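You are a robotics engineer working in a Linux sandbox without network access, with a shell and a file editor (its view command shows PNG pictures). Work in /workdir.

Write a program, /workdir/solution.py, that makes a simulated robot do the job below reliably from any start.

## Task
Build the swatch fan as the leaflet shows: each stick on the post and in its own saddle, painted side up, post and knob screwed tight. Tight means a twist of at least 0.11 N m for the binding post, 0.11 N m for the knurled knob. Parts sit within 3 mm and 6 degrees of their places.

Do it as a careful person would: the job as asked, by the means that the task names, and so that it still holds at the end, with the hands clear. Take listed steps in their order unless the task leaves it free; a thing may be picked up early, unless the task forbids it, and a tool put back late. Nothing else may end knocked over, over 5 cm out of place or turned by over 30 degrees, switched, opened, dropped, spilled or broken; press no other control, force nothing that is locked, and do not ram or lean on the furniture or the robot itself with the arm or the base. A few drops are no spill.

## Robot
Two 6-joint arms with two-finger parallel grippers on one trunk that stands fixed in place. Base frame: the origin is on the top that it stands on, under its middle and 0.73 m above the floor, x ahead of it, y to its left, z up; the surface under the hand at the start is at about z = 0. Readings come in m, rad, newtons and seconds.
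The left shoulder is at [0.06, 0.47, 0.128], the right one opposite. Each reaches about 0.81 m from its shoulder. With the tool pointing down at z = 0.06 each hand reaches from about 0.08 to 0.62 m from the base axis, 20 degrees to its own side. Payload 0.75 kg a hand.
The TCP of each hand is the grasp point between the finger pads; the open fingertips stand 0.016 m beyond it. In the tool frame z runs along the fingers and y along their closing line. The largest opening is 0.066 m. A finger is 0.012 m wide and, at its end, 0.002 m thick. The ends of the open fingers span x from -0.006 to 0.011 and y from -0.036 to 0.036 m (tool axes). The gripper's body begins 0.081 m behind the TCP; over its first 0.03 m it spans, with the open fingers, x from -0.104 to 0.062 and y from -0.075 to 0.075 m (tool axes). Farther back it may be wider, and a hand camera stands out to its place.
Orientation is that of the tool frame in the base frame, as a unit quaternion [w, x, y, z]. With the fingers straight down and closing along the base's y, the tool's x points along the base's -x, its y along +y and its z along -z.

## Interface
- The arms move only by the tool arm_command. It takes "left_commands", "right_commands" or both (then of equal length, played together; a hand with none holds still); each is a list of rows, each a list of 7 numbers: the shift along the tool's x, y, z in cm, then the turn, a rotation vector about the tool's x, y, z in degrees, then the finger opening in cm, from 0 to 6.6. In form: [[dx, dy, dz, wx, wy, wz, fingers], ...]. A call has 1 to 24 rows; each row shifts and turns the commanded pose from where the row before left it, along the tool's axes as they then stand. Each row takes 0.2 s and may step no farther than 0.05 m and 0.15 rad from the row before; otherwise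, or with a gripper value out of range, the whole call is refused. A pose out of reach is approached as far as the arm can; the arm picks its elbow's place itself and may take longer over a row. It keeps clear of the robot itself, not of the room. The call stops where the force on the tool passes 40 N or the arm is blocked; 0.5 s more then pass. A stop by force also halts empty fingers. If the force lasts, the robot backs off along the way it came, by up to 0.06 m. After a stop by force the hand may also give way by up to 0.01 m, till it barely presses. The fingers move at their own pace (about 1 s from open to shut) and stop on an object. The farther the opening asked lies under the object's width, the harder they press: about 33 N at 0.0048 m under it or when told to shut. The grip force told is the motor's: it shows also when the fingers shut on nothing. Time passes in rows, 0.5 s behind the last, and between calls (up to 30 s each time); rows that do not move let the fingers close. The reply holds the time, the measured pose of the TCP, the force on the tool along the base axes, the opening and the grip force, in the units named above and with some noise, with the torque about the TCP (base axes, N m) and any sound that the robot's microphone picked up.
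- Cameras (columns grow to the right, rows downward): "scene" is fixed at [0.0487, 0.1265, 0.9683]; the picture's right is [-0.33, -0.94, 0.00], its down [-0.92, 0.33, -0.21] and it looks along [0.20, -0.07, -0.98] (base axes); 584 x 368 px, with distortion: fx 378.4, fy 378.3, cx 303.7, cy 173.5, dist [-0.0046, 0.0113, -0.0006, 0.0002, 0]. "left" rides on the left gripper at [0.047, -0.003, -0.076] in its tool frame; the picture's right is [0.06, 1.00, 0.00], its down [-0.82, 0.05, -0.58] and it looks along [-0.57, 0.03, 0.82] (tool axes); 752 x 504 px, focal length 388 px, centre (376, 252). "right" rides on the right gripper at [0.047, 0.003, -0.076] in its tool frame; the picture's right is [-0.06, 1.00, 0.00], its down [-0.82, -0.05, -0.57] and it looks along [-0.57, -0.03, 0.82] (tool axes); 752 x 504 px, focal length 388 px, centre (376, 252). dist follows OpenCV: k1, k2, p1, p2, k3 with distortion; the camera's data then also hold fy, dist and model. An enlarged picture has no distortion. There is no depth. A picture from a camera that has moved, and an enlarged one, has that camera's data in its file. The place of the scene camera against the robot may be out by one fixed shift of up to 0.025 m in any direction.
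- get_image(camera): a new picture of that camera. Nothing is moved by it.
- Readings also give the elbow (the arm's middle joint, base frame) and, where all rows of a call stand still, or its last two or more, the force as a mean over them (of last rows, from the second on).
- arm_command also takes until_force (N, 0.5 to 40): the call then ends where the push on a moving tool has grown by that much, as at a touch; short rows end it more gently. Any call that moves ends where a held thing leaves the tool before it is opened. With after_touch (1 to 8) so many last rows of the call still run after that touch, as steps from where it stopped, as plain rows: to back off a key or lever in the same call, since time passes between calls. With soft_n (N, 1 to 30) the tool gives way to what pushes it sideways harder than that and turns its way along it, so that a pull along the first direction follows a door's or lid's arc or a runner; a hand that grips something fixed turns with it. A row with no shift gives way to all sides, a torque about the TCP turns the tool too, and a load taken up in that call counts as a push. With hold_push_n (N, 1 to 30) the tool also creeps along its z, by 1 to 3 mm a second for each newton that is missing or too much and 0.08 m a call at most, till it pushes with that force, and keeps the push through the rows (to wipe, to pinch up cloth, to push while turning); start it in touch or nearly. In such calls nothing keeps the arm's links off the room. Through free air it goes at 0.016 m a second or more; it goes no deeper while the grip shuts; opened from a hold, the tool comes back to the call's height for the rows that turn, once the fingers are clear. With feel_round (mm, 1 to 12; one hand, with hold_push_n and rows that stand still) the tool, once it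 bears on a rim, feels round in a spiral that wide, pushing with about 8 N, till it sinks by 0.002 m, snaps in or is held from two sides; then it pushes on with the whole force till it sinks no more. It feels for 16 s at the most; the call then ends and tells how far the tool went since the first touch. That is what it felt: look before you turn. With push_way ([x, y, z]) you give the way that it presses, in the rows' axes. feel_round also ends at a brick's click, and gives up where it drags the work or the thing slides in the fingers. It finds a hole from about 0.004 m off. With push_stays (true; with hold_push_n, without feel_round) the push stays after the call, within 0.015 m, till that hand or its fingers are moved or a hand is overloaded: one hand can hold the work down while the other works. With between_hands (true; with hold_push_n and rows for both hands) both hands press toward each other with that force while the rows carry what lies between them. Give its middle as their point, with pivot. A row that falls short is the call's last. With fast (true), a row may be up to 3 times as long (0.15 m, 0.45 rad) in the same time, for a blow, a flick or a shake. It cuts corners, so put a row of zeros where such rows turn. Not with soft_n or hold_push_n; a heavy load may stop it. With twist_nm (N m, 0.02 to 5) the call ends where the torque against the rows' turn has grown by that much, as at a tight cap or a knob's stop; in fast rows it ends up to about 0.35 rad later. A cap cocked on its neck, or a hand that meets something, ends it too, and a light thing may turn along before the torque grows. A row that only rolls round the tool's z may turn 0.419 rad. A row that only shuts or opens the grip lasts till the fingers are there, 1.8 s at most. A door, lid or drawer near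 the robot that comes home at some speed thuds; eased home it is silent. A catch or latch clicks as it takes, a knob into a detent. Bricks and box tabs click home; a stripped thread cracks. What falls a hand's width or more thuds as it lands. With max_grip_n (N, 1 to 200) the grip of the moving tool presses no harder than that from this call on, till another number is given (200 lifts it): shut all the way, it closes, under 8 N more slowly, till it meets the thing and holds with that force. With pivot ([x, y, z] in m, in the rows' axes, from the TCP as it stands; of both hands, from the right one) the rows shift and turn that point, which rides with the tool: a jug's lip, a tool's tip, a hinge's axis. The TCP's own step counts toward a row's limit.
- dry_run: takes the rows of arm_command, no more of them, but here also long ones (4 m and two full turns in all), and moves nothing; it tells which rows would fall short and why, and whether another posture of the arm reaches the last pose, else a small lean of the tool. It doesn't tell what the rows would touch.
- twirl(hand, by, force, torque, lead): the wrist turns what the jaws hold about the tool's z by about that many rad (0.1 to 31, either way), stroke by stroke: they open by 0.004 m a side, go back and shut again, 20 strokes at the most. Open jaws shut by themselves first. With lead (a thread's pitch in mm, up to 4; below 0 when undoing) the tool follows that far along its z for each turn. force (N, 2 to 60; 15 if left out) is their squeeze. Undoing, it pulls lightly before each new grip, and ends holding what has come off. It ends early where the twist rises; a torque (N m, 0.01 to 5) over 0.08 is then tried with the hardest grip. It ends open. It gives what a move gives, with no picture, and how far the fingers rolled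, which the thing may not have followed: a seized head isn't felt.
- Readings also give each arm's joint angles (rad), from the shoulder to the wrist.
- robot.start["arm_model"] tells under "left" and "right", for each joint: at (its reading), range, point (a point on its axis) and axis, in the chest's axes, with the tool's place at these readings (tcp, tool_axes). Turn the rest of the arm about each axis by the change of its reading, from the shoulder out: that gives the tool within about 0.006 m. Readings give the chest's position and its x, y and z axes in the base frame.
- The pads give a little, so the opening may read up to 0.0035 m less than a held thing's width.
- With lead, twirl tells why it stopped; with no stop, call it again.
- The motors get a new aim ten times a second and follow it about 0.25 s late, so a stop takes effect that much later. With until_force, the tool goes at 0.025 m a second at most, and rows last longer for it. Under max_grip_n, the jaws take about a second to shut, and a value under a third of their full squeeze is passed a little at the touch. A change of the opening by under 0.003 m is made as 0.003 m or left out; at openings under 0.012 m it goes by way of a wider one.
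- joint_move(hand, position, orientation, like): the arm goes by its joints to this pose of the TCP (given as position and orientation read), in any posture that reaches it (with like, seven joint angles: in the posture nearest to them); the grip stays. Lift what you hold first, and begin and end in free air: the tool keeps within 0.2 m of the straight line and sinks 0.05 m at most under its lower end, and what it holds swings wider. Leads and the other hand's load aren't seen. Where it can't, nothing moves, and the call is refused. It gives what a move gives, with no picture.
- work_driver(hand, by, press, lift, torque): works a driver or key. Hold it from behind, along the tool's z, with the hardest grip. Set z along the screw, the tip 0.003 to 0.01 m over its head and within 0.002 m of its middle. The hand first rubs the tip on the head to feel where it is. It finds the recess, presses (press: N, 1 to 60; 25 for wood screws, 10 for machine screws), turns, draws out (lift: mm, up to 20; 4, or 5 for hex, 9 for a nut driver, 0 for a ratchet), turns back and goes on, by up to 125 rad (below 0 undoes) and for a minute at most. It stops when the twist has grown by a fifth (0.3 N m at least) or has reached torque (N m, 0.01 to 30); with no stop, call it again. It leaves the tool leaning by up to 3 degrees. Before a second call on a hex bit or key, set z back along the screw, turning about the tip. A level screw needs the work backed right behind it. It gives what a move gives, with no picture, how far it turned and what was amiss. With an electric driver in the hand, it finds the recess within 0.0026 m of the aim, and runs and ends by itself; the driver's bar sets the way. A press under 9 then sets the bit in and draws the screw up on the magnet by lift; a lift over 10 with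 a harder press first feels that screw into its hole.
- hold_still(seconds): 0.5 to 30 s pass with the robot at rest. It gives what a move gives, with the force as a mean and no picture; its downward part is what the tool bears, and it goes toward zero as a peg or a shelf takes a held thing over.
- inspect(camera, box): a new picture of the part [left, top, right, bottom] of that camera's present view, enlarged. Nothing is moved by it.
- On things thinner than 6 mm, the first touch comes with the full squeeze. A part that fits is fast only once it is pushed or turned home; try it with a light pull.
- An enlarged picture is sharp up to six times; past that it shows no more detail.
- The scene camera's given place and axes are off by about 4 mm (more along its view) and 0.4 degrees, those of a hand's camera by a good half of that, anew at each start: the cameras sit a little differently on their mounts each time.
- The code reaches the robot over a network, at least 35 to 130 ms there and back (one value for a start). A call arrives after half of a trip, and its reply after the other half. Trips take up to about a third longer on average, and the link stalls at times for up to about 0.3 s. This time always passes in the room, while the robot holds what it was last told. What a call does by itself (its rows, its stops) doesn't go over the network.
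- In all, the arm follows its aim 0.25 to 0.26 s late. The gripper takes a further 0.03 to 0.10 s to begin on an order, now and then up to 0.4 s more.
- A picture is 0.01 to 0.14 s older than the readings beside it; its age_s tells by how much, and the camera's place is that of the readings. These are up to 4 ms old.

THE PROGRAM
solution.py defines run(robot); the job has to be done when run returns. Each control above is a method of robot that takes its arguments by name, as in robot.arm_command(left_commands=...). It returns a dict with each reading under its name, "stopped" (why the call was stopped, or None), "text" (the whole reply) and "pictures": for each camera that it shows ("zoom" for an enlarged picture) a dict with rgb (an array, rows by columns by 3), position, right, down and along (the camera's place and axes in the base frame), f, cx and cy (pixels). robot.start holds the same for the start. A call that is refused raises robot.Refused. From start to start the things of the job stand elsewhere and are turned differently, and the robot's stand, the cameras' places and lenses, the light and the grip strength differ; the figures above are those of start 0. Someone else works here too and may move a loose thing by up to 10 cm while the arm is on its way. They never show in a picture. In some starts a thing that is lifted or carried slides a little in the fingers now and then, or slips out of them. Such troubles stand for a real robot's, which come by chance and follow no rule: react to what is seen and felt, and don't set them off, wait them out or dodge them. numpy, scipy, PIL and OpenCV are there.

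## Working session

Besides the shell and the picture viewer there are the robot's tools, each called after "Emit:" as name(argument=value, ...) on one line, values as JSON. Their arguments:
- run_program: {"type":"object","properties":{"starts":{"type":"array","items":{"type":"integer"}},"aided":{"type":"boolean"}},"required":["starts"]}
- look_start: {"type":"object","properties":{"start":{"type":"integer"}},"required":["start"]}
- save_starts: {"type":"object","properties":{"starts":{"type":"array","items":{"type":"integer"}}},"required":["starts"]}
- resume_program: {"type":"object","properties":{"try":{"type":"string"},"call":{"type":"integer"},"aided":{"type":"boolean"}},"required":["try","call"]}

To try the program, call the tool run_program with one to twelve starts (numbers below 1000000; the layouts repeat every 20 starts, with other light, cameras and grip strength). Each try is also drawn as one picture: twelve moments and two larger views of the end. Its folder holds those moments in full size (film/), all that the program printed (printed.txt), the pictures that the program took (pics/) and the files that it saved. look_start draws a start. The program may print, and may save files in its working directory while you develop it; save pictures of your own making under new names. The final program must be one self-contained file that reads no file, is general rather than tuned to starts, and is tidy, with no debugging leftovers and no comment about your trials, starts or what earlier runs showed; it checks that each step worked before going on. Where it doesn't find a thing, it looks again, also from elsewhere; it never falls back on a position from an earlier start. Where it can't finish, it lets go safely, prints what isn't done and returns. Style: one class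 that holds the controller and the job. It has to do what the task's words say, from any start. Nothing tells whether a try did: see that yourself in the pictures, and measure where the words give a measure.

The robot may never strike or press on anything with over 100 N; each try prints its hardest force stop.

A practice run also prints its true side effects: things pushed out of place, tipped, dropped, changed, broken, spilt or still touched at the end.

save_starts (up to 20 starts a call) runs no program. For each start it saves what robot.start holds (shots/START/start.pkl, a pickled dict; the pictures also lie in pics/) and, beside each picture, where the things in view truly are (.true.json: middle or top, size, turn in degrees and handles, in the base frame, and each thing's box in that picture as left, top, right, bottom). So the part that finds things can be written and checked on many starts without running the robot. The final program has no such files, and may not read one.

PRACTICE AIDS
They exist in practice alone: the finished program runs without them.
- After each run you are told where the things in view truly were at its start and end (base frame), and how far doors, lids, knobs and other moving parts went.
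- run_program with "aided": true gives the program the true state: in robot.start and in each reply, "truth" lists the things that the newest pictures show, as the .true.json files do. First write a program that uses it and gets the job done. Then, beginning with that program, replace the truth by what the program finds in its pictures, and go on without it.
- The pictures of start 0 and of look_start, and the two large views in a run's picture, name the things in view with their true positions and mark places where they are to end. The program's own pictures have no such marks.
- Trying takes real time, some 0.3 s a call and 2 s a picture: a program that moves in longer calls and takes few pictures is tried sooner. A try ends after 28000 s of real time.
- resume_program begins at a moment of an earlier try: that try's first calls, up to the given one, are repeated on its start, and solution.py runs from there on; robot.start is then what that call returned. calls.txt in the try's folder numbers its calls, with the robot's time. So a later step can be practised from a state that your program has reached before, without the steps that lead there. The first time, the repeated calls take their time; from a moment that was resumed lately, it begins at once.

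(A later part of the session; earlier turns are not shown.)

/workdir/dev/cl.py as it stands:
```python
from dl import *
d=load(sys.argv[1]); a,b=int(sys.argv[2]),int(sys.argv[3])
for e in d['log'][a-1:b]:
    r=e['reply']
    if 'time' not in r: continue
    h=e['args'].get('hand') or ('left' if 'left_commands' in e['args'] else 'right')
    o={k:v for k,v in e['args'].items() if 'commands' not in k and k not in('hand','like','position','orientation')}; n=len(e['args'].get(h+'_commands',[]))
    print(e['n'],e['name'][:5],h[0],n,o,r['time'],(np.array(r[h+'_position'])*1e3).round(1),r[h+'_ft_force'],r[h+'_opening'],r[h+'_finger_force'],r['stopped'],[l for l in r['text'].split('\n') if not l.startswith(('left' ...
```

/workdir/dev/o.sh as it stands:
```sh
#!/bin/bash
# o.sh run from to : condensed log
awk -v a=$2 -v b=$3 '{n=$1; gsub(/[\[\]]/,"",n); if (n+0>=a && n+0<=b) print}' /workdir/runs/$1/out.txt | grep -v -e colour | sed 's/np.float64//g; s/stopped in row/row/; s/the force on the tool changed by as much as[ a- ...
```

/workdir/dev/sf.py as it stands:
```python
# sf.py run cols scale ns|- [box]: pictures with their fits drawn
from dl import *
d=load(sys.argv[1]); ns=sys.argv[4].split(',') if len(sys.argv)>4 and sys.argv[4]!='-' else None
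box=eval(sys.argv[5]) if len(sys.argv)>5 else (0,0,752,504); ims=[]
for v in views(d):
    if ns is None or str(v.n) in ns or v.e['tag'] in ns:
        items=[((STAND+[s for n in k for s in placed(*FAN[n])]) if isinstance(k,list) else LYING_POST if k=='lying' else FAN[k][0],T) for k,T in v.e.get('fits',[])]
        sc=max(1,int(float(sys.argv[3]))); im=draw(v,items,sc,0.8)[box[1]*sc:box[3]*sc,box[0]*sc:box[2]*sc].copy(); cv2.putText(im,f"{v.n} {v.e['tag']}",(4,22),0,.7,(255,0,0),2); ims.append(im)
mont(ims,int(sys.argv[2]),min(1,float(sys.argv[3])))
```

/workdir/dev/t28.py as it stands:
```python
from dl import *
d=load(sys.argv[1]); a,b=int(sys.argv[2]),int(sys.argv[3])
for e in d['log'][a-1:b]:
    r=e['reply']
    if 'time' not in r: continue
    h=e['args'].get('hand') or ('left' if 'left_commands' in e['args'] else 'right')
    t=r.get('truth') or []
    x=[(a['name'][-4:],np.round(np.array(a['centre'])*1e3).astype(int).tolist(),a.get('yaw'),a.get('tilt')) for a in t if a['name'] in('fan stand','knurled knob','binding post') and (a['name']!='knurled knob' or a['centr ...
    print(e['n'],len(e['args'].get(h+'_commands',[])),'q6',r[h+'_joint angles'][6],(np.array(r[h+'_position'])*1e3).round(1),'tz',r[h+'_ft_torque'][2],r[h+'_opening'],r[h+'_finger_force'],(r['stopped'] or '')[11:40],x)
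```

Emit:
run_program(starts=[2,5,6,7,8,9,10,11,12,13,14,15], aided=true)

```text
start 2: the program ran to its end; ended at 532 s after 290 calls; force stops 0; side effects: none; picture: runs/028_start2/film.png
truly, at the start (base frame, m): swatch stick middle [0.194, -0.277, 0.018], turned -90.0 degrees; swatch stick middle [0.198, 0.175, 0.018], turned 67.0 degrees; swatch stick middle [0.299, -0.278, 0.018], turned -90.0 degrees; swatch stick middle [0.1, 0.214, 0.018], turned 67.0 degrees; swatch stick middle [0.122, -0.276, 0.018], turned -92.0 degrees; swatch stick middle [0.229, 0.163, 0.018], turned 68.0 degrees; swatch stick middle [0.227, -0.277, 0.018], turned -92.0 degrees; swatch stick middle [0.132, 0.202, 0.018], turned 68.0 degrees; swatch stick middle [0.158, -0.276, 0.018], turned -91.0 degrees; swatch stick middle [0.261, 0.15, 0.018], turned 69.0 degrees; swatch stick middle [0.163, 0.189, 0.018], turned 69.0 degrees; swatch stick middle [0.263, -0.278, 0.018], turned -91.0 degrees; spacer collar middle [0.119, -0.02, 0.005], turned -75.0 degrees; binding post middle [0.281, -0.153, 0.009], turned 124.0 degrees; knurled knob middle [0.33, 0.02, 0.007], turned 18.0 degrees; leaflet middle [0.525, 0.041, 0.133], turned -99.0 degrees
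truly, at the end (base frame, m): swatch stick middle [0.194, -0.277, 0.018], turned -90.0 degrees; swatch stick middle [0.198, 0.175, 0.018], turned 67.0 degrees; swatch stick middle [0.299, -0.278, 0.018], turned -90.0 degrees; swatch stick middle [0.1, 0.214, 0.018], turned 67.0 degrees; swatch stick middle [0.122, -0.276, 0.018], turned -92.0 degrees; swatch stick middle [0.229, 0.163, 0.018], turned 68.0 degrees; swatch stick middle [0.227, -0.277, 0.018], turned -92.0 degrees; swatch stick middle [0.132, 0.202, 0.018], turned 68.0 degrees; swatch stick middle [0.158, -0.276, 0.018], turned -91.0 degrees; swatch stick middle [0.261, 0.15, 0.018], turned 69.0 degrees; swatch stick middle [0.163, 0.189, 0.018], turned 69.0 degrees; swatch stick middle [0.263, -0.278, 0.018], turned -91.0 degrees; binding post middle [0.121, -0.023, 0.055], turned -53.0 degrees; knurled knob middle [0.33, 0.02, 0.007], turned 18.0 degrees; stick rest middle [0.21, -0.275, 0.008], turned -91.0 degrees; open polish bottle middle [0.275, -0.403, 0.033], turned -96.0 degrees
 line 1425, in body
    job.build()
    ~~~~~~~~~^^
  File "solution.py", line 1347, in build
    raise Setback(f"the {name} is nowhere to be seen")
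<run_path>.Setback: the post is nowhere to be seen

built 0 ['[184] Setback with the post: the post is not on its thread', '[244] Setback with the post: the stand is not where it was', '[290] Setback with the post: the post is nowhere to be seen'] calls 290 cpu 76

start 5: the program ran to its end; ended at 222 s after 116 calls; force stops 0; side effects: none; picture: runs/028_start5/film.png
truly, at the start (base frame, m): swatch stick middle [0.243, -0.24, 0.018], turned -71.0 degrees; swatch stick middle [0.285, 0.201, 0.018], turned 120.0 degrees; swatch stick middle [0.343, -0.208, 0.018], turned -71.0 degrees; swatch stick middle [0.196, 0.146, 0.018], turned 120.0 degrees; swatch stick middle [0.175, -0.262, 0.018], turned -73.0 degrees; swatch stick middle [0.314, 0.219, 0.018], turned 121.0 degrees; swatch stick middle [0.274, -0.23, 0.018], turned -73.0 degrees; swatch stick middle [0.225, 0.164, 0.018], turned 121.0 degrees; swatch stick middle [0.209, -0.251, 0.018], turned -72.0 degrees; swatch stick middle [0.343, 0.236, 0.018], turned 122.0 degrees; swatch stick middle [0.254, 0.182, 0.018], turned 122.0 degrees; swatch stick middle [0.309, -0.219, 0.018], turned -72.0 degrees; spacer collar middle [0.436, -0.293, 0.005], turned -101.0 degrees; binding post middle [0.363, 0.02, 0.009], turned 59.0 degrees; knurled knob middle [0.104, 0.029, 0.007], turned 134.0 degrees; fan stand middle [0.225, -0.035, 0.032], turned -90.0 degrees
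truly, at the end (base frame, m): swatch stick middle [0.285, 0.201, 0.018], turned 120.0 degrees; swatch stick middle [0.343, -0.208, 0.018], turned -71.0 degrees; swatch stick middle [0.196, 0.146, 0.018], turned 120.0 degrees; swatch stick middle [0.314, 0.219, 0.018], turned 121.0 degrees; swatch stick middle [0.225, 0.164, 0.018], turned 121.0 degrees; swatch stick middle [0.209, -0.251, 0.018], turned -72.0 degrees; swatch stick middle [0.343, 0.236, 0.018], turned 122.0 degrees; swatch stick middle [0.254, 0.182, 0.018], turned 122.0 degrees; swatch stick middle [0.309, -0.219, 0.018], turned -72.0 degrees; spacer collar middle [0.436, -0.293, 0.005], turned -101.0 degrees; binding post middle [0.104, -0.062, 0.009], turned 98.0 degrees; knurled knob middle [0.104, 0.029, 0.007], turned 134.0 degrees; fan stand middle [0.225, -0.035, 0.032], turned -90.0 degrees; stick rest middle [0.258, -0.233, 0.008], turned -72.0 degrees; stick rest middle [0.271, 0.19, 0.008], turned -59.0 degrees; open polish bottle middle [0.275, -0.403, 0.033], turned -96.0 degrees
ne 68, in call
           ~~~~~~~~~~~~^^
Refused: 6.61 is not a number from 0 to 6.6

built 0 ['[111] Setback with the post: the post is not where it was'] calls 115 cpu 48

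start 6: the program ran to its end; ended at 1183 s after 808 calls; force stops 0; side effects: none; picture: runs/028_start6/film.png
truly, at the start (base frame, m): swatch stick middle [0.201, -0.225, 0.018], turned -80.0 degrees; swatch stick middle [0.211, 0.254, 0.018], turned 90.0 degrees; swatch stick middle [0.305, -0.207, 0.018], turned -80.0 degrees; swatch stick middle [0.106, 0.253, 0.018], turned 90.0 degrees; swatch stick middle [0.13, -0.237, 0.018], turned -82.0 degrees; swatch stick middle [0.245, 0.255, 0.018], turned 91.0 degrees; swatch stick middle [0.234, -0.219, 0.018], turned -82.0 degrees; swatch stick middle [0.14, 0.253, 0.018], turned 91.0 degrees; swatch stick middle [0.166, -0.231, 0.018], turned -81.0 degrees; swatch stick middle [0.279, 0.255, 0.018], turned 92.0 degrees; swatch stick middle [0.174, 0.254, 0.018], turned 92.0 degrees; swatch stick middle [0.269, -0.213, 0.018], turned -81.0 degrees; spacer collar middle [0.334, -0.004, 0.005], turned 18.0 degrees; binding post middle [0.354, 0.344, 0.009], turned -67.0 degrees; knurled knob middle [0.126, -0.11, 0.007], turned -10.0 degrees; stick rest middle [0.217, -0.22, 0.008], turned -81.0 degrees
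truly, at the end (base frame, m): swatch stick middle [0.208, 0.069, 0.027], turned 75.0 degrees; swatch stick middle [0.222, 0.064, 0.03], turned 60.0 degrees; swatch stick middle [0.233, 0.056, 0.033], turned 47.0 degrees; swatch stick middle [0.243, 0.045, 0.036], turned 33.0 degrees; swatch stick middle [0.249, 0.032, 0.039], turned 19.0 degrees; swatch stick middle [0.252, 0.017, 0.042], turned 5.0 degrees; swatch stick middle [0.251, 0.003, 0.045], turned -9.0 degrees; swatch stick middle [0.247, -0.011, 0.048], turned -23.0 degrees; swatch stick middle [0.24, -0.023, 0.051], turned -37.0 degrees; swatch stick middle [0.23, -0.034, 0.055], turned -51.0 degrees; swatch stick middle [0.217, -0.041, 0.058], turned -65.0 degrees; swatch stick middle [0.204, -0.046, 0.061], turned -79.0 degrees; binding post middle [0.192, 0.012, 0.046], turned -164.0 degrees; knurled knob middle [0.192, 0.012, 0.078], turned -32.0 degrees; header sign middle [0.355, -0.395, 0.064], turned -90.0 degrees; open polish bottle middle [0.219, -0.4, 0.033], turned -78.0 degrees
built 15 ['[348] Setback with the teal: the teal has shifted in the fingers'] calls 808 cpu 70

start 7: the program ran to its end; ended at 1208 s after 849 calls; force stops 0; side effects: none; picture: runs/028_start7/film.png
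truly, at the start (base frame, m): swatch stick middle [0.235, -0.215, 0.018], turned -78.0 degrees; swatch stick middle [0.232, 0.273, 0.018], turned 89.0 degrees; swatch stick middle [0.338, -0.195, 0.018], turned -78.0 degrees; swatch stick middle [0.127, 0.274, 0.018], turned 89.0 degrees; swatch stick middle [0.164, -0.228, 0.018], turned -80.0 degrees; swatch stick middle [0.266, 0.273, 0.018], turned 90.0 degrees; swatch stick middle [0.267, -0.208, 0.018], turned -80.0 degrees; swatch stick middle [0.161, 0.274, 0.018], turned 90.0 degrees; swatch stick middle [0.199, -0.221, 0.018], turned -79.0 degrees; swatch stick middle [0.3, 0.273, 0.018], turned 91.0 degrees; swatch stick middle [0.195, 0.273, 0.018], turned 91.0 degrees; swatch stick middle [0.302, -0.202, 0.018], turned -79.0 degrees; spacer collar middle [0.333, 0.045, 0.005], turned 167.0 degrees; binding post middle [0.087, 0.053, 0.009], turned 165.0 degrees; knurled knob middle [0.247, -0.107, 0.007], turned -5.0 degrees; stick rest middle [0.251, -0.21, 0.008], turned -79.0 degrees
truly, at the end (base frame, m): swatch stick middle [0.206, 0.074, 0.027], turned 76.0 degrees; swatch stick middle [0.219, 0.069, 0.03], turned 63.0 degrees; swatch stick middle [0.231, 0.061, 0.033], turned 48.0 degrees; swatch stick middle [0.242, 0.05, 0.036], turned 34.0 degrees; swatch stick middle [0.248, 0.036, 0.039], turned 20.0 degrees; swatch stick middle [0.251, 0.023, 0.042], turned 6.0 degrees; swatch stick middle [0.251, 0.008, 0.045], turned -8.0 degrees; swatch stick middle [0.247, -0.006, 0.048], turned -22.0 degrees; swatch stick middle [0.24, -0.018, 0.051], turned -35.0 degrees; swatch stick middle [0.231, -0.03, 0.055], turned -50.0 degrees; swatch stick middle [0.22, -0.036, 0.062], turned -60.0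 degrees; swatch stick middle [0.204, -0.043, 0.062], turned -77.0 degrees; spacer collar middle [0.191, 0.015, 0.066], turned -133.0 degrees; binding post middle [0.191, 0.015, 0.046], turned 103.0 degrees; knurled knob middle [0.191, 0.015, 0.078], turned -128.0 degrees; header sign middle [0.355, -0.395, 0.064], turned -90.0 degrees
built 15 [] calls 849 cpu 74

start 8: the program ran to its end; ended at 1223 s after 853 calls; force stops 0; side effects: none; picture: runs/028_start8/film.png
truly, at the start (base frame, m): swatch stick middle [0.192, -0.183, 0.018], turned -97.0 degrees; swatch stick middle [0.329, 0.203, 0.018], turned 84.0 degrees; swatch stick middle [0.296, -0.197, 0.018], turned -97.0 degrees; swatch stick middle [0.224, 0.212, 0.018], turned 84.0 degrees; swatch stick middle [0.121, -0.174, 0.018], turned -99.0 degrees; swatch stick middle [0.363, 0.2, 0.018], turned 85.0 degrees; swatch stick middle [0.225, -0.187, 0.018], turned -99.0 degrees; swatch stick middle [0.258, 0.209, 0.018], turned 85.0 degrees; swatch stick middle [0.156, -0.178, 0.018], turned -98.0 degrees; swatch stick middle [0.397, 0.198, 0.018], turned 86.0 degrees; swatch stick middle [0.292, 0.206, 0.018], turned 86.0 degrees; swatch stick middle [0.26, -0.192, 0.018], turned -98.0 degrees; spacer collar middle [0.468, 0.312, 0.005], turned -65.0 degrees; binding post middle [0.139, -0.023, 0.009], turned -134.0 degrees; knurled knob middle [0.356, -0.153, 0.007], turned -66.0 degrees; fan stand middle [0.275, 0.015, 0.032], turned -90.0 degrees
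truly, at the end (base frame, m): swatch stick middle [0.253, 0.07, 0.027], turned 80.0 degrees; swatch stick middle [0.267, 0.066, 0.03], turned 66.0 degrees; swatch stick middle [0.279, 0.059, 0.033], turned 52.0 degrees; swatch stick middle [0.29, 0.047, 0.036], turned 37.0 degrees; swatch stick middle [0.296, 0.035, 0.039], turned 24.0 degrees; swatch stick middle [0.302, 0.02, 0.042], turned 10.0 degrees; swatch stick middle [0.302, 0.006, 0.045], turned -5.0 degrees; swatch stick middle [0.3, -0.008, 0.048], turned -19.0 degrees; swatch stick middle [0.293, -0.021, 0.051], turned -32.0 degrees; swatch stick middle [0.283, -0.032, 0.055], turned -47.0 degrees; swatch stick middle [0.271, -0.041, 0.058], turned -60.0 degrees; swatch stick middle [0.258, -0.046, 0.061], turned -75.0 degrees; spacer collar middle [0.242, 0.011, 0.064], turned -122.0 degrees; binding post middle [0.242, 0.011, 0.046], turned 60.0 degrees; knurled knob middle [0.242, 0.011, 0.078], turned -87.0 degrees; open polish bottle middle [0.269, -0.4, 0.033], turned -78.0 degrees
built 15 ['[268] Setback with the orange: the orange does not go on'] calls 853 cpu 72

start 9: the program ran to its end; ended at 1067 s after 733 calls; force stops 0; side effects: none; picture: runs/028_start9/film.png
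truly, at the start (base frame, m): swatch stick middle [0.224, -0.194, 0.018], turned -70.0 degrees; swatch stick middle [0.229, 0.244, 0.018], turned 89.0 degrees; swatch stick middle [0.323, -0.159, 0.018], turned -70.0 degrees; swatch stick middle [0.124, 0.244, 0.018], turned 89.0 degrees; swatch stick middle [0.156, -0.217, 0.018], turned -72.0 degrees; swatch stick middle [0.263, 0.244, 0.018], turned 90.0 degrees; swatch stick middle [0.255, -0.183, 0.018], turned -72.0 degrees; swatch stick middle [0.158, 0.244, 0.018], turned 90.0 degrees; swatch stick middle [0.19, -0.206, 0.018], turned -71.0 degrees; swatch stick middle [0.297, 0.244, 0.018], turned 91.0 degrees; swatch stick middle [0.192, 0.244, 0.018], turned 91.0 degrees; swatch stick middle [0.289, -0.171, 0.018], turned -71.0 degrees; spacer collar middle [0.385, -0.049, 0.005], turned 153.0 degrees; binding post middle [0.342, 0.148, 0.008], turned 37.0 degrees; knurled knob middle [0.016, -0.102, 0.007], turned -158.0 degrees; leaflet middle [0.54, -0.1, 0.133], turned -91.0 degrees
truly, at the end (base frame, m): swatch stick middle [0.211, 0.073, 0.027], turned 74.0 degrees; swatch stick middle [0.224, 0.067, 0.03], turned 60.0 degrees; swatch stick middle [0.236, 0.06, 0.033], turned 46.0 degrees; swatch stick middle [0.245, 0.048, 0.036], turned 32.0 degrees; swatch stick middle [0.251, 0.034, 0.039], turned 18.0 degrees; swatch stick middle [0.254, 0.02, 0.042], turned 4.0 degrees; swatch stick middle [0.253, 0.006, 0.045], turned -10.0 degrees; swatch stick middle [0.249, -0.008, 0.048], turned -24.0 degrees; swatch stick middle [0.242, -0.02, 0.051], turned -38.0 degrees; swatch stick middle [0.231, -0.031, 0.055], turned -51.0 degrees; swatch stick middle [0.219, -0.038, 0.058], turned -65.0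 degrees; swatch stick middle [0.205, -0.042, 0.061], turned -79.0 degrees; binding post middle [0.194, 0.016, 0.046], turned -108.0 degrees; knurled knob middle [0.194, 0.016, 0.078], turned -62.0 degrees; header sign middle [0.355, -0.395, 0.064], turned -90.0 degrees; open polish bottle middle [0.219, -0.4, 0.033], turned -78.0 degrees
built 15 [] calls 733 cpu 59

start 10: the program ran to its end; ended at 1124 s after 790 calls; force stops 0; side effects: none; picture: runs/028_start10/film.png
truly, at the start (base frame, m): swatch stick middle [0.268, -0.253, 0.018], turned -90.0 degrees; swatch stick middle [0.31, 0.215, 0.018], turned 80.0 degrees; swatch stick middle [0.373, -0.255, 0.018], turned -90.0 degrees; swatch stick middle [0.206, 0.232, 0.018], turned 80.0 degrees; swatch stick middle [0.196, -0.251, 0.018], turned -92.0 degrees; swatch stick middle [0.343, 0.209, 0.018], turned 81.0 degrees; swatch stick middle [0.301, -0.253, 0.018], turned -92.0 degrees; swatch stick middle [0.24, 0.226, 0.018], turned 81.0 degrees; swatch stick middle [0.232, -0.252, 0.018], turned -91.0 degrees; swatch stick middle [0.377, 0.204, 0.018], turned 82.0 degrees; swatch stick middle [0.273, 0.221, 0.018], turned 82.0 degrees; swatch stick middle [0.337, -0.254, 0.018], turned -91.0 degrees; spacer collar middle [0.227, 0.093, 0.005], turned 21.0 degrees; binding post middle [0.101, -0.003, 0.008], turned 125.0 degrees; knurled knob middle [0.31, 0.089, 0.007], turned 101.0 degrees; fan stand middle [0.275, -0.035, 0.032], turned -90.0 degrees
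truly, at the end (base frame, m): swatch stick middle [0.259, 0.024, 0.027], turned 76.0 degrees; swatch stick middle [0.273, 0.018, 0.03], turned 61.0 degrees; swatch stick middle [0.285, 0.011, 0.033], turned 47.0 degrees; swatch stick middle [0.295, -0.001, 0.036], turned 33.0 degrees; swatch stick middle [0.302, -0.014, 0.039], turned 19.0 degrees; swatch stick middle [0.304, -0.028, 0.042], turned 5.0 degrees; swatch stick middle [0.304, -0.043, 0.045], turned -9.0 degrees; swatch stick middle [0.3, -0.056, 0.048], turned -23.0 degrees; swatch stick middle [0.293, -0.068, 0.051], turned -37.0 degrees; swatch stick middle [0.282, -0.08, 0.055], turned -51.0 degrees; swatch stick middle [0.27, -0.087, 0.058], turned -65.0 degrees; swatch stick middle [0.257, -0.092, 0.061], turned -78.0 degrees; spacer collar middle [0.248, -0.045, 0.07], turned -168.0 degrees; binding post middle [0.245, -0.034, 0.046], turned 38.0 degrees; knurled knob middle [0.309, 0.092, 0.007], turned 101.0 degrees; open polish bottle middle [0.325, -0.403, 0.033], turned -96.0 degrees
 line 1425, in body
    job.build()
    ~~~~~~~~~^^
  File "solution.py", line 1347, in build
    raise Setback(f"the {name} is nowhere to be seen")
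<run_path>.Setback: the knob is nowhere to be seen

built 14 ['[695] Setback with the knob: the knob does not go on', '[748] Setback with the knob: the knob is nowhere to be seen', '[790] Setback with the knob: the knob is nowhere to be seen'] calls 790 cpu 73

start 11: the program ran to its end; ended at 1146 s after 769 calls; force stops 0; side effects: none; picture: runs/028_start11/film.png
truly, at the start (base frame, m): swatch stick middle [0.252, -0.169, 0.018], turned -88.0 degrees; swatch stick middle [0.208, 0.269, 0.018], turned 86.0 degrees; swatch stick middle [0.357, -0.167, 0.018], turned -88.0 degrees; swatch stick middle [0.103, 0.275, 0.018], turned 86.0 degrees; swatch stick middle [0.18, -0.171, 0.018], turned -90.0 degrees; swatch stick middle [0.242, 0.267, 0.018], turned 87.0 degrees; swatch stick middle [0.285, -0.168, 0.018], turned -90.0 degrees; swatch stick middle [0.137, 0.273, 0.018], turned 87.0 degrees; swatch stick middle [0.216, -0.17, 0.018], turned -89.0 degrees; swatch stick middle [0.276, 0.265, 0.018], turned 88.0 degrees; swatch stick middle [0.171, 0.271, 0.018], turned 88.0 degrees; swatch stick middle [0.321, -0.167, 0.018], turned -89.0 degrees; spacer collar middle [0.116, 0.037, 0.005], turned -62.0 degrees; binding post middle [0.416, 0.177, 0.008], turned 139.0 degrees; knurled knob middle [0.329, 0.09, 0.007], turned -1.0 degrees; leaflet middle [0.535, 0.055, 0.133], turned -98.0 degrees
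truly, at the end (base frame, m): swatch stick middle [0.209, 0.074, 0.027], turned 76.0 degrees; swatch stick middle [0.223, 0.069, 0.03], turned 61.0 degrees; swatch stick middle [0.234, 0.061, 0.033], turned 47.0 degrees; swatch stick middle [0.244, 0.05, 0.036], turned 34.0 degrees; swatch stick middle [0.25, 0.037, 0.039], turned 19.0 degrees; swatch stick middle [0.254, 0.023, 0.042], turned 5.0 degrees; swatch stick middle [0.253, 0.008, 0.045], turned -9.0 degrees; swatch stick middle [0.249, -0.007, 0.048], turned -23.0 degrees; swatch stick middle [0.242, -0.019, 0.051], turned -36.0 degrees; swatch stick middle [0.232, -0.03, 0.055], turned -51.0 degrees; swatch stick middle [0.219, -0.037, 0.058], turned -64.0 degrees; swatch stick middle [0.206, -0.041, 0.061], turned -78.0 degrees; spacer collar middle [0.193, 0.017, 0.064], turned 37.0 degrees; binding post middle [0.194, 0.017, 0.046], turned -155.0 degrees; knurled knob middle [0.194, 0.017, 0.078], turned -125.0 degrees; header sign middle [0.355, -0.395, 0.064], turned -90.0 degrees
built 15 [] calls 769 cpu 60

start 12: the program ran to its end; ended at 1050 s after 770 calls; force stops 0; side effects: none; picture: runs/028_start12/film.png
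truly, at the start (base frame, m): swatch stick middle [0.197, -0.243, 0.018], turned -85.0 degrees; swatch stick middle [0.215, 0.164, 0.018], turned 103.0 degrees; swatch stick middle [0.302, -0.235, 0.018], turned -85.0 degrees; swatch stick middle [0.113, 0.138, 0.018], turned 103.0 degrees; swatch stick middle [0.126, -0.248, 0.018], turned -87.0 degrees; swatch stick middle [0.247, 0.172, 0.018], turned 104.0 degrees; swatch stick middle [0.23, -0.24, 0.018], turned -87.0 degrees; swatch stick middle [0.146, 0.146, 0.018], turned 104.0 degrees; swatch stick middle [0.161, -0.245, 0.018], turned -86.0 degrees; swatch stick middle [0.28, 0.181, 0.018], turned 105.0 degrees; swatch stick middle [0.179, 0.154, 0.018], turned 105.0 degrees; swatch stick middle [0.266, -0.238, 0.018], turned -86.0 degrees; spacer collar middle [0.149, -0.069, 0.005], turned -164.0 degrees; binding post middle [0.169, 0.271, 0.009], turned -10.0 degrees; knurled knob middle [0.403, -0.011, 0.007], turned -80.0 degrees; fan stand middle [0.275, -0.035, 0.032], turned -90.0 degrees
truly, at the end (base frame, m): swatch stick middle [0.253, 0.02, 0.027], turned 80.0 degrees; swatch stick middle [0.267, 0.015, 0.03], turned 66.0 degrees; swatch stick middle [0.279, 0.009, 0.033], turned 52.0 degrees; swatch stick middle [0.29, -0.002, 0.036], turned 38.0 degrees; swatch stick middle [0.297, -0.014, 0.039], turned 24.0 degrees; swatch stick middle [0.302, -0.029, 0.042], turned 10.0 degrees; swatch stick middle [0.303, -0.043, 0.045], turned -4.0 degrees; swatch stick middle [0.3, -0.057, 0.048], turned -18.0 degrees; swatch stick middle [0.294, -0.07, 0.051], turned -32.0 degrees; swatch stick middle [0.284, -0.081, 0.055], turned -46.0 degrees; swatch stick middle [0.273, -0.09, 0.058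], turned -59.0 degrees; swatch stick middle [0.26, -0.096, 0.061], turned -73.0 degrees; spacer collar middle [0.242, -0.039, 0.064], turned -141.0 degrees; binding post middle [0.242, -0.039, 0.046], turned 33.0 degrees; knurled knob middle [0.242, -0.039, 0.078], turned -88.0 degrees; open polish bottle middle [0.269, -0.45, 0.033], turned -78.0 degrees
built 15 [] calls 770 cpu 61

start 13: the program ran to its end; ended at 1191 s after 828 calls; force stops 0; side effects: none; picture: runs/028_start13/film.png
truly, at the start (base frame, m): swatch stick middle [0.29, -0.25, 0.018], turned -91.0 degrees; swatch stick middle [0.328, 0.182, 0.018], turned 89.0 degrees; swatch stick middle [0.395, -0.253, 0.018], turned -91.0 degrees; swatch stick middle [0.223, 0.182, 0.018], turned 89.0 degrees; swatch stick middle [0.218, -0.247, 0.018], turned -93.0 degrees; swatch stick middle [0.362, 0.182, 0.018], turned 90.0 degrees; swatch stick middle [0.323, -0.251, 0.018], turned -93.0 degrees; swatch stick middle [0.257, 0.182, 0.018], turned 90.0 degrees; swatch stick middle [0.254, -0.248, 0.018], turned -92.0 degrees; swatch stick middle [0.396, 0.182, 0.018], turned 91.0 degrees; swatch stick middle [0.291, 0.182, 0.018], turned 91.0 degrees; swatch stick middle [0.359, -0.252, 0.018], turned -92.0 degrees; spacer collar middle [0.513, -0.239, 0.005], turned 70.0 degrees; binding post middle [0.144, 0.107, 0.008], turned 71.0 degrees; knurled knob middle [0.125, -0.087, 0.007], turned 50.0 degrees; stick rest middle [0.307, -0.248, 0.008], turned -92.0 degrees
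truly, at the end (base frame, m): swatch stick middle [0.274, 0.029, 0.027], turned 65.0 degrees; swatch stick middle [0.287, 0.021, 0.03], turned 51.0 degrees; swatch stick middle [0.297, 0.01, 0.033], turned 37.0 degrees; swatch stick middle [0.304, -0.002, 0.036], turned 23.0 degrees; swatch stick middle [0.308, -0.016, 0.039], turned 9.0 degrees; swatch stick middle [0.309, -0.03, 0.042], turned -4.0 degrees; swatch stick middle [0.306, -0.045, 0.045], turned -18.0 degrees; swatch stick middle [0.3, -0.058, 0.048], turned -33.0 degrees; swatch stick middle [0.291, -0.069, 0.051], turned -46.0 degrees; swatch stick middle [0.279, -0.078, 0.055], turned -60.0 degrees; swatch stick middle [0.265, -0.083, 0.058], turned -75.0 degrees; swatch stick middle [0.251, -0.085, 0.061], turned -89.0 degrees; spacer collar middle [0.249, -0.025, 0.064], turned 98.0 degrees; binding post middle [0.249, -0.025, 0.046], turned 40.0 degrees; knurled knob middle [0.249, -0.025, 0.078], turned 40.0 degrees; stick rest middle [0.307, -0.248, 0.008], turned -92.0 degrees
 line 1425, in body
    job.build()
    ~~~~~~~~~^^
  File "solution.py", line 1347, in build
    raise Setback(f"the {name} is nowhere to be seen")
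<run_path>.Setback: the knob is nowhere to be seen

built 14 ['[753] Setback with the knob: the knob is not in its place', '[790] Setback with the knob: the knob is nowhere to be seen', '[828] Setback with the knob: the knob is nowhere to be seen'] calls 828 cpu 69

start 14: the program ran to its end; ended at 434 s after 226 calls; force stops 0; side effects: none; picture: runs/028_start14/film.png
truly, at the start (base frame, m): swatch stick middle [0.305, -0.128, 0.018], turned -101.0 degrees; swatch stick middle [0.342, 0.288, 0.018], turned 78.0 degrees; swatch stick middle [0.408, -0.149, 0.018], turned -101.0 degrees; swatch stick middle [0.239, 0.308, 0.018], turned 78.0 degrees; swatch stick middle [0.235, -0.113, 0.018], turned -103.0 degrees; swatch stick middle [0.375, 0.282, 0.018], turned 79.0 degrees; swatch stick middle [0.338, -0.134, 0.018], turned -103.0 degrees; swatch stick middle [0.272, 0.302, 0.018], turned 79.0 degrees; swatch stick middle [0.27, -0.121, 0.018], turned -102.0 degrees; swatch stick middle [0.408, 0.275, 0.018], turned 80.0 degrees; swatch stick middle [0.305, 0.295, 0.018], turned 80.0 degrees; swatch stick middle [0.373, -0.142, 0.018], turned -102.0 degrees; spacer collar middle [0.366, 0.089, 0.005], turned -158.0 degrees; binding post middle [0.148, 0.197, 0.009], turned 76.0 degrees; knurled knob middle [0.448, 0.163, 0.007], turned 161.0 degrees; fan stand middle [0.275, 0.065, 0.032], turned -90.0 degrees
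truly, at the end (base frame, m): swatch stick middle [0.305, -0.128, 0.018], turned -101.0 degrees; swatch stick middle [0.342, 0.288, 0.018], turned 78.0 degrees; swatch stick middle [0.408, -0.149, 0.018], turned -101.0 degrees; swatch stick middle [0.239, 0.308, 0.018], turned 78.0 degrees; swatch stick middle [0.235, -0.113, 0.018], turned -103.0 degrees; swatch stick middle [0.375, 0.282, 0.018], turned 79.0 degrees; swatch stick middle [0.338, -0.134, 0.018], turned -103.0 degrees; swatch stick middle [0.272, 0.302, 0.018], turned 79.0 degrees; swatch stick middle [0.27, -0.121, 0.018], turned -102.0 degrees; swatch stick middle [0.408, 0.275, 0.018], turned 80.0 degrees; swatch stick middle [0.305, 0.295, 0.018], turned 80.0 degrees; swatch stick middle [0.373, -0.142, 0.018], turned -102.0 degrees; spacer collar middle [0.366, 0.089, 0.005], turned -158.0 degrees; binding post middle [0.236, 0.07, 0.048], turned 11.0 degrees; knurled knob middle [0.448, 0.163, 0.007], turned 161.0 degrees; open polish bottle middle [0.269, -0.35, 0.033], turned -78.0 degrees
 line 1425, in body
    job.build()
    ~~~~~~~~~^^
  File "solution.py", line 1347, in build
    raise Setback(f"the {name} is nowhere to be seen")
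<run_path>.Setback: the post is nowhere to be seen

built 0 ['[110] Setback with the post: the post is not where it was', '[188] Setback with the post: the post is not on its thread', '[226] Setback with the post: the post is nowhere to be seen'] calls 226 cpu 62

start 15: the program ran to its end; ended at 1692 s after 1147 calls; force stops 0; side effects: none; picture: runs/028_start15/film.png
truly, at the start (base frame, m): swatch stick middle [0.201, -0.224, 0.018], turned -75.0 degrees; swatch stick middle [0.15, 0.26, 0.018], turned 109.0 degrees; swatch stick middle [0.302, -0.198, 0.018], turned -75.0 degrees; swatch stick middle [0.051, 0.225, 0.018], turned 109.0 degrees; swatch stick middle [0.131, -0.242, 0.018], turned -77.0 degrees; swatch stick middle [0.182, 0.272, 0.018], turned 110.0 degrees; swatch stick middle [0.232, -0.216, 0.018], turned -77.0 degrees; swatch stick middle [0.083, 0.236, 0.018], turned 110.0 degrees; swatch stick middle [0.166, -0.233, 0.018], turned -76.0 degrees; swatch stick middle [0.214, 0.283, 0.018], turned 111.0 degrees; swatch stick middle [0.115, 0.248, 0.018], turned 111.0 degrees; swatch stick middle [0.267, -0.207, 0.018], turned -76.0 degrees; spacer collar middle [0.37, 0.01, 0.005], turned -99.0 degrees; binding post middle [0.105, -0.016, 0.008], turned 63.0 degrees; knurled knob middle [0.333, -0.038, 0.007], turned 34.0 degrees; leaflet middle [0.496, 0.02, 0.133], turned -90.0 degrees
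truly, at the end (base frame, m): swatch stick middle [0.213, 0.08, 0.027], turned 70.0 degrees; swatch stick middle [0.225, 0.074, 0.03], turned 56.0 degrees; swatch stick middle [0.237, 0.064, 0.033], turned 42.0 degrees; swatch stick middle [0.245, 0.052, 0.036], turned 28.0 degrees; swatch stick middle [0.251, 0.039, 0.039], turned 14.0 degrees; swatch stick middle [0.253, 0.024, 0.042], turned 0.0 degrees; swatch stick middle [0.251, 0.011, 0.045], turned -14.0 degrees; swatch stick middle [0.246, -0.003, 0.048], turned -27.0 degrees; swatch stick middle [0.237, -0.015, 0.051], turned -42.0 degrees; swatch stick middle [0.226, -0.025, 0.055], turned -55.0 degrees; swatch stick middle [0.213, -0.032, 0.058], turned -70.0 degrees; swatch stick middle [0.199, -0.035, 0.061], turned -84.0 degrees; spacer collar middle [0.192, 0.025, 0.064], turned 174.0 degrees; binding post middle [0.192, 0.025, 0.046], turned -69.0 degrees; knurled knob middle [0.192, 0.025, 0.078], turned -32.0 degrees; open polish bottle middle [0.275, -0.353, 0.033], turned -96.0 degrees
 line 1425, in body
    job.build()
    ~~~~~~~~~^^
  File "solution.py", line 1347, in build
    raise Setback(f"the {name} is nowhere to be seen")
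<run_path>.Setback: the knob is nowhere to be seen

built 14 ['[566] Setback with the brown: the brown does not go on', '[674] Setback with the brown: the brown does not go on', '[1071] Setback with the knob: the knob has shifted in the fingers', '[1107] Setback with the knob: the knob is nowhere to be seen', '[1147] Setback with the knob: the knob is nowhere to be seen'] calls 1147 cpu 103
```

```bash
cd /workdir/dev; ./o.sh 028_start2 135 190 170 | grep -v stock; python t28.py 028_start2 166 186 | cut -c1-200 | awk 'NR%2==1'
```

```text
[135] plan post ('left', (39.2), 'lean', 0, 'place', array([190., -34., 12.]), -40, 'from', -60)
[140] locate post 0.48 232 [-3.68 0.56 0.77 -0.02 -0. -0.22] [0.49 0.15 1.26] z 0.8
[142] locate post 0.47 289 [ 0.05 -0.11 0.22 -0.01 -0. -0.11] [0.49 0.15 0.74] z 1.0
[146] stop: row 9 (left hand): force[0.7, 0.3, 0.6] [-0.16, -0.03, 0.04]
[148] stop: row 6 (left hand): force[-2.5, 3.7, -1.1] [-0.13, 0.0, 0.02]
[148] table at 1.8 seen 1.0
[152] gripped post 0.0242 [ 1.32 -0.32 0.2 -0.06 0.49 0.01]
[158] sight post part 0.55 272 [-0.46 0.03 -0.88 0.06 -0.63 -0.07] fan 0.58 995 [-0.48 0.57 0.07 -0.08 0.05 -0.11] rel [-3.18 4. 0.67 -0.12 0.12] z 73.2
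[160] sight post part 0.52 273 [-0.04 -0. 0.03 -0. -0.02 -0.02] fan 0.6 970 [0.04 0.13 0.4 0.01 0.04 0.08] rel [-0.55 -1.31 -0.02 -0.08 -0.06] z 30.3
[165] sight post part 0.5 273 [-0. -0.01 0.02 0. -0.14 -0.03] fan 0.55 1068 [-0.04 -0.08 0.11 -0.03 -0.01 0.01] rel [-0.2 0.22 0. -0.15 -0.04] z 21.7
[167] sight post part 0.51 274 [ 0.12 -0.01 -0.02 -0.07 -0.68 -0.07] fan 0.5 1019 [ 0.19 0.13 -0.19 -0.01 -0.02 -0. ] rel [-0.37 -0.06 -0.09 -0.66 -0.15] z 15.8
[168] roll 3.19 from 0.59
[172] regrip 0.36 [-0.41 0.11 -0.47 -0.01 0. -0. ] [-0.7 -0.8 16.29]
[173] roll 5.2 from 2.59
[178] regrip 0.39 [-0.02 0.22 -0.38 -0. -0. -0. ] [-0.8 -0.79 16.11]
[179] roll 5.2 from 2.59
[184] regrip 0.32 [ 0.19 -0.11 -0.88 -0.01 0. 0. ] [-1.12 -1.02 16.28]
[184] Setback with the post: the post is not on its thread
166 10 q6 0.595 [193.9 -33.3  35.5] tz 0.01 0.0242 23.2  [('post', [195, -35, 49], -17.0, 0), ('tand', [225, -35, 32], -90.0, 0)]
169 22 q6 -2.588 [194.5 -33.8  35.5] tz 0.13 0.0242 23.3  [('post', [195, -35, 49], 161.0, 0), ('tand', [225, -35, 32], -90.0, 0)]
171 13 q6 2.592 [193.9 -33.2  35.5] tz -0.08 0.039 0.2  [('post', [195, -35, 49], 161.0, 0), ('tand', [225, -35, 32], -90.0, 0)]
174 24 q6 -0.96 [194.1 -32.9  34.8] tz 0.16 0.0246 23.1  [('post', [195, -34, 48], -43.0, 0), ('tand', [225, -35, 32], -90.0, 0)]
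176 1 q6 -2.602 [194.2 -33.9  34.7] tz 0.06 0.0394 0.1  [('post', [195, -34, 48], -137.0, 0), ('tand', [225, -35, 32], -90.0, 0)]
179 1 q6 2.594 [193.9 -32.4  35.6] tz -0.02 0.0242 23.1  [('post', [195, -34, 48], -137.0, 0), ('tand', [225, -35, 32], -91.0, 0)]
181 11 q6 -2.597 [193.5 -32.4  35.5] tz 0.12 0.0242 22.8  [('post', [195, -34, 47], -73.0, 0), ('tand', [225, -34, 32], -91.0, 0)]
183 13 q6 2.58 [193.6 -33.9  35.9] tz -0.12 0.0394 0.0  [('post', [195, -34, 47], -73.0, 0), ('tand', [225, -34, 32], -91.0, 0)]
186 0 q6 0.3 [ 261.5 -420.8  297.3] tz -0.05 0.0659 0.1  [('post', [195, -34, 47], -73.0, 0), ('tand', [225, -34, 32], -91.0, 0)]
```

```bash
cd /workdir/dev; ./o.sh 028_start14 150 190 170 | grep -v stock; python t28.py 028_start14 170 188 | cut -c1-200 | awk 'NR%2==1'
```

```text
[151] plan post ('left', (35.9), 'lean', 0, 'place', array([249., 62., 12.]), -80, 'from', 160)
[158] locate post 0.6 229 [-0.76 0.19 0.37 -0.01 -0. -0.25] [0.47 0.13 1.18] z 0.7
[160] locate post 0.51 282 [ 0.15 -0.17 0.16 -0. -0. -0.22] [0.49 0.14 0.77] z 0.9
[164] stop: row 9 (left hand): force[-5.1, 8.8, -0.4] [-0.09, 0.03, 0.02]
[166] stop: row 6 (left hand): force[-7.6, 13.4, -0.6] [-0.14, -0.04, -0.05]
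[166] table at 3.9 seen 0.9
[169] gripped post 0.0241 [-0.61 -0.57 -1.53 0.12 -0.06 0.31]
[175] sight post part 0.61 263 [-1.03 0. -1.14 -0.17 0.52 -0.13] fan 0.65 696 [0.14 0.84 0.27 0. 0.08 0.1 ] rel [-0.49 -0.33 -0.13 0.66 0.15] z 72.6
[177] sight post part 0.54 259 [-0.03 -0.06 -0.69 -0.01 0.82 -0.13] fan 0.61 771 [ 0.22 0.4 0.17 0.03 0.05 -0.01] rel [ 0.2 -0.33 0.05 0.83 0.03] z 31.4
[181] sight post part 0.53 262 [ 0.05 0.03 -0.23 0.03 0.19 -0.15] fan 0.62 759 [-0.19 0.01 -0.15 0.03 0.05 -0.03] rel [ 0.13 0.09 0.06 -0.03 -0.13] z 23.1
[183] sight post part 0.3 266 [-0.01 0.14 -0.16 0.07 1.31 -0.01] fan 0.62 700 [0.24 0.06 0.36 0.03 0.02 0.03] rel [ 1.56 0.16 0.31 0.85 -0.08] z 16.5
[184] roll 2.31 from -0.29
[188] regrip 0.2 [-0.15 -0.59 -0.34 -0. 0. -0. ] [-1.19 -5.25 21.27]
[188] Setback with the post: the post is not on its thread
170 4 q6 -2.543 [367.9  -0.1  44.8] tz -0.01 0.0241 33.5  [('post', [365, -4, 58], 20.0, 1), ('tand', [275, 65, 32], -90.0, 0)]
172 16 q6 -0.302 [249.8  65.7 120. ] tz -0.13 0.0241 32.7  [('post', [246, 63, 134], 140.0, 0), ('tand', [275, 65, 32], -90.0, 0)]
174 0 q6 -0.29 [249.1  67.5  90. ] tz 0.04 0.0241 32.9  [('post', [245, 64, 104], 140.0, 0), ('tand', [275, 65, 32], -90.0, 0)]
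178 1 q6 -0.291 [248.8  68.1  40.8] tz 0.07 0.0241 33.0  [('post', [245, 64, 55], 140.0, 1), ('tand', [275, 65, 32], -90.0, 0)]
180 1 q6 -0.297 [249.3  68.3  41.6] tz 0.02 0.0241 32.7  [('post', [245, 65, 55], 140.0, 2), ('tand', [275, 65, 32], -90.0, 0)]
184 0 q6 -0.293 [249.5  67.   35.6] tz 0.01 0.0241 33.2  [('post', [247, 55, 49], 141.0, 17), ('tand', [275, 65, 32], -90.0, 0)]
186 1 q6 -2.594 [247.7  67.6  35.7] tz 0.11 0.0393 0.1  [('post', [236, 70, 48], 11.0, 21), ('tand', [276, 64, 32], -89.0, 0)]
```

```bash
cd /workdir/dev; python sf.py 028_start14 3 1 177,181,183 "(200,60,560,504)"; cp ../tmp/m.png ../tmp/a.png; python sf.py 028_start2 3 1 165,172,184 "(200,60,560,504)"; python -c "
import cv2,numpy as np
cv2.imwrite('/workdir/tmp/m.png',np.vstack([cv2.imread('/workdir/tmp/a.png'),cv2.imread('/workdir/tmp/m.png')]))"; python cl.py 028_start14 178 184 | cut -c1-150
```

```text
178 arm_c l 1 {} 339.2 [248.8  68.1  40.8] [-0.7, -2.8, 1.9] 0.0241 33.0 None []
179 arm_c l 1 {} 340.0 [249.1  68.8  40.4] [3.0, -8.1, -3.8] 0.0241 32.9 None []
180 arm_c l 1 {} 340.9 [249.3  68.3  41.6] [4.5, -9.6, -3.5] 0.0241 32.7 None []
182 arm_c l 11 {} 344.1 [249.6  67.1  35.6] [-1.1, 1.6, 9.3] 0.0244 32.9 None []
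184 joint l 0 {} 345.1 [249.5  67.   35.6] [0.5, -0.6, -1.4] 0.0241 33.2 None []
```

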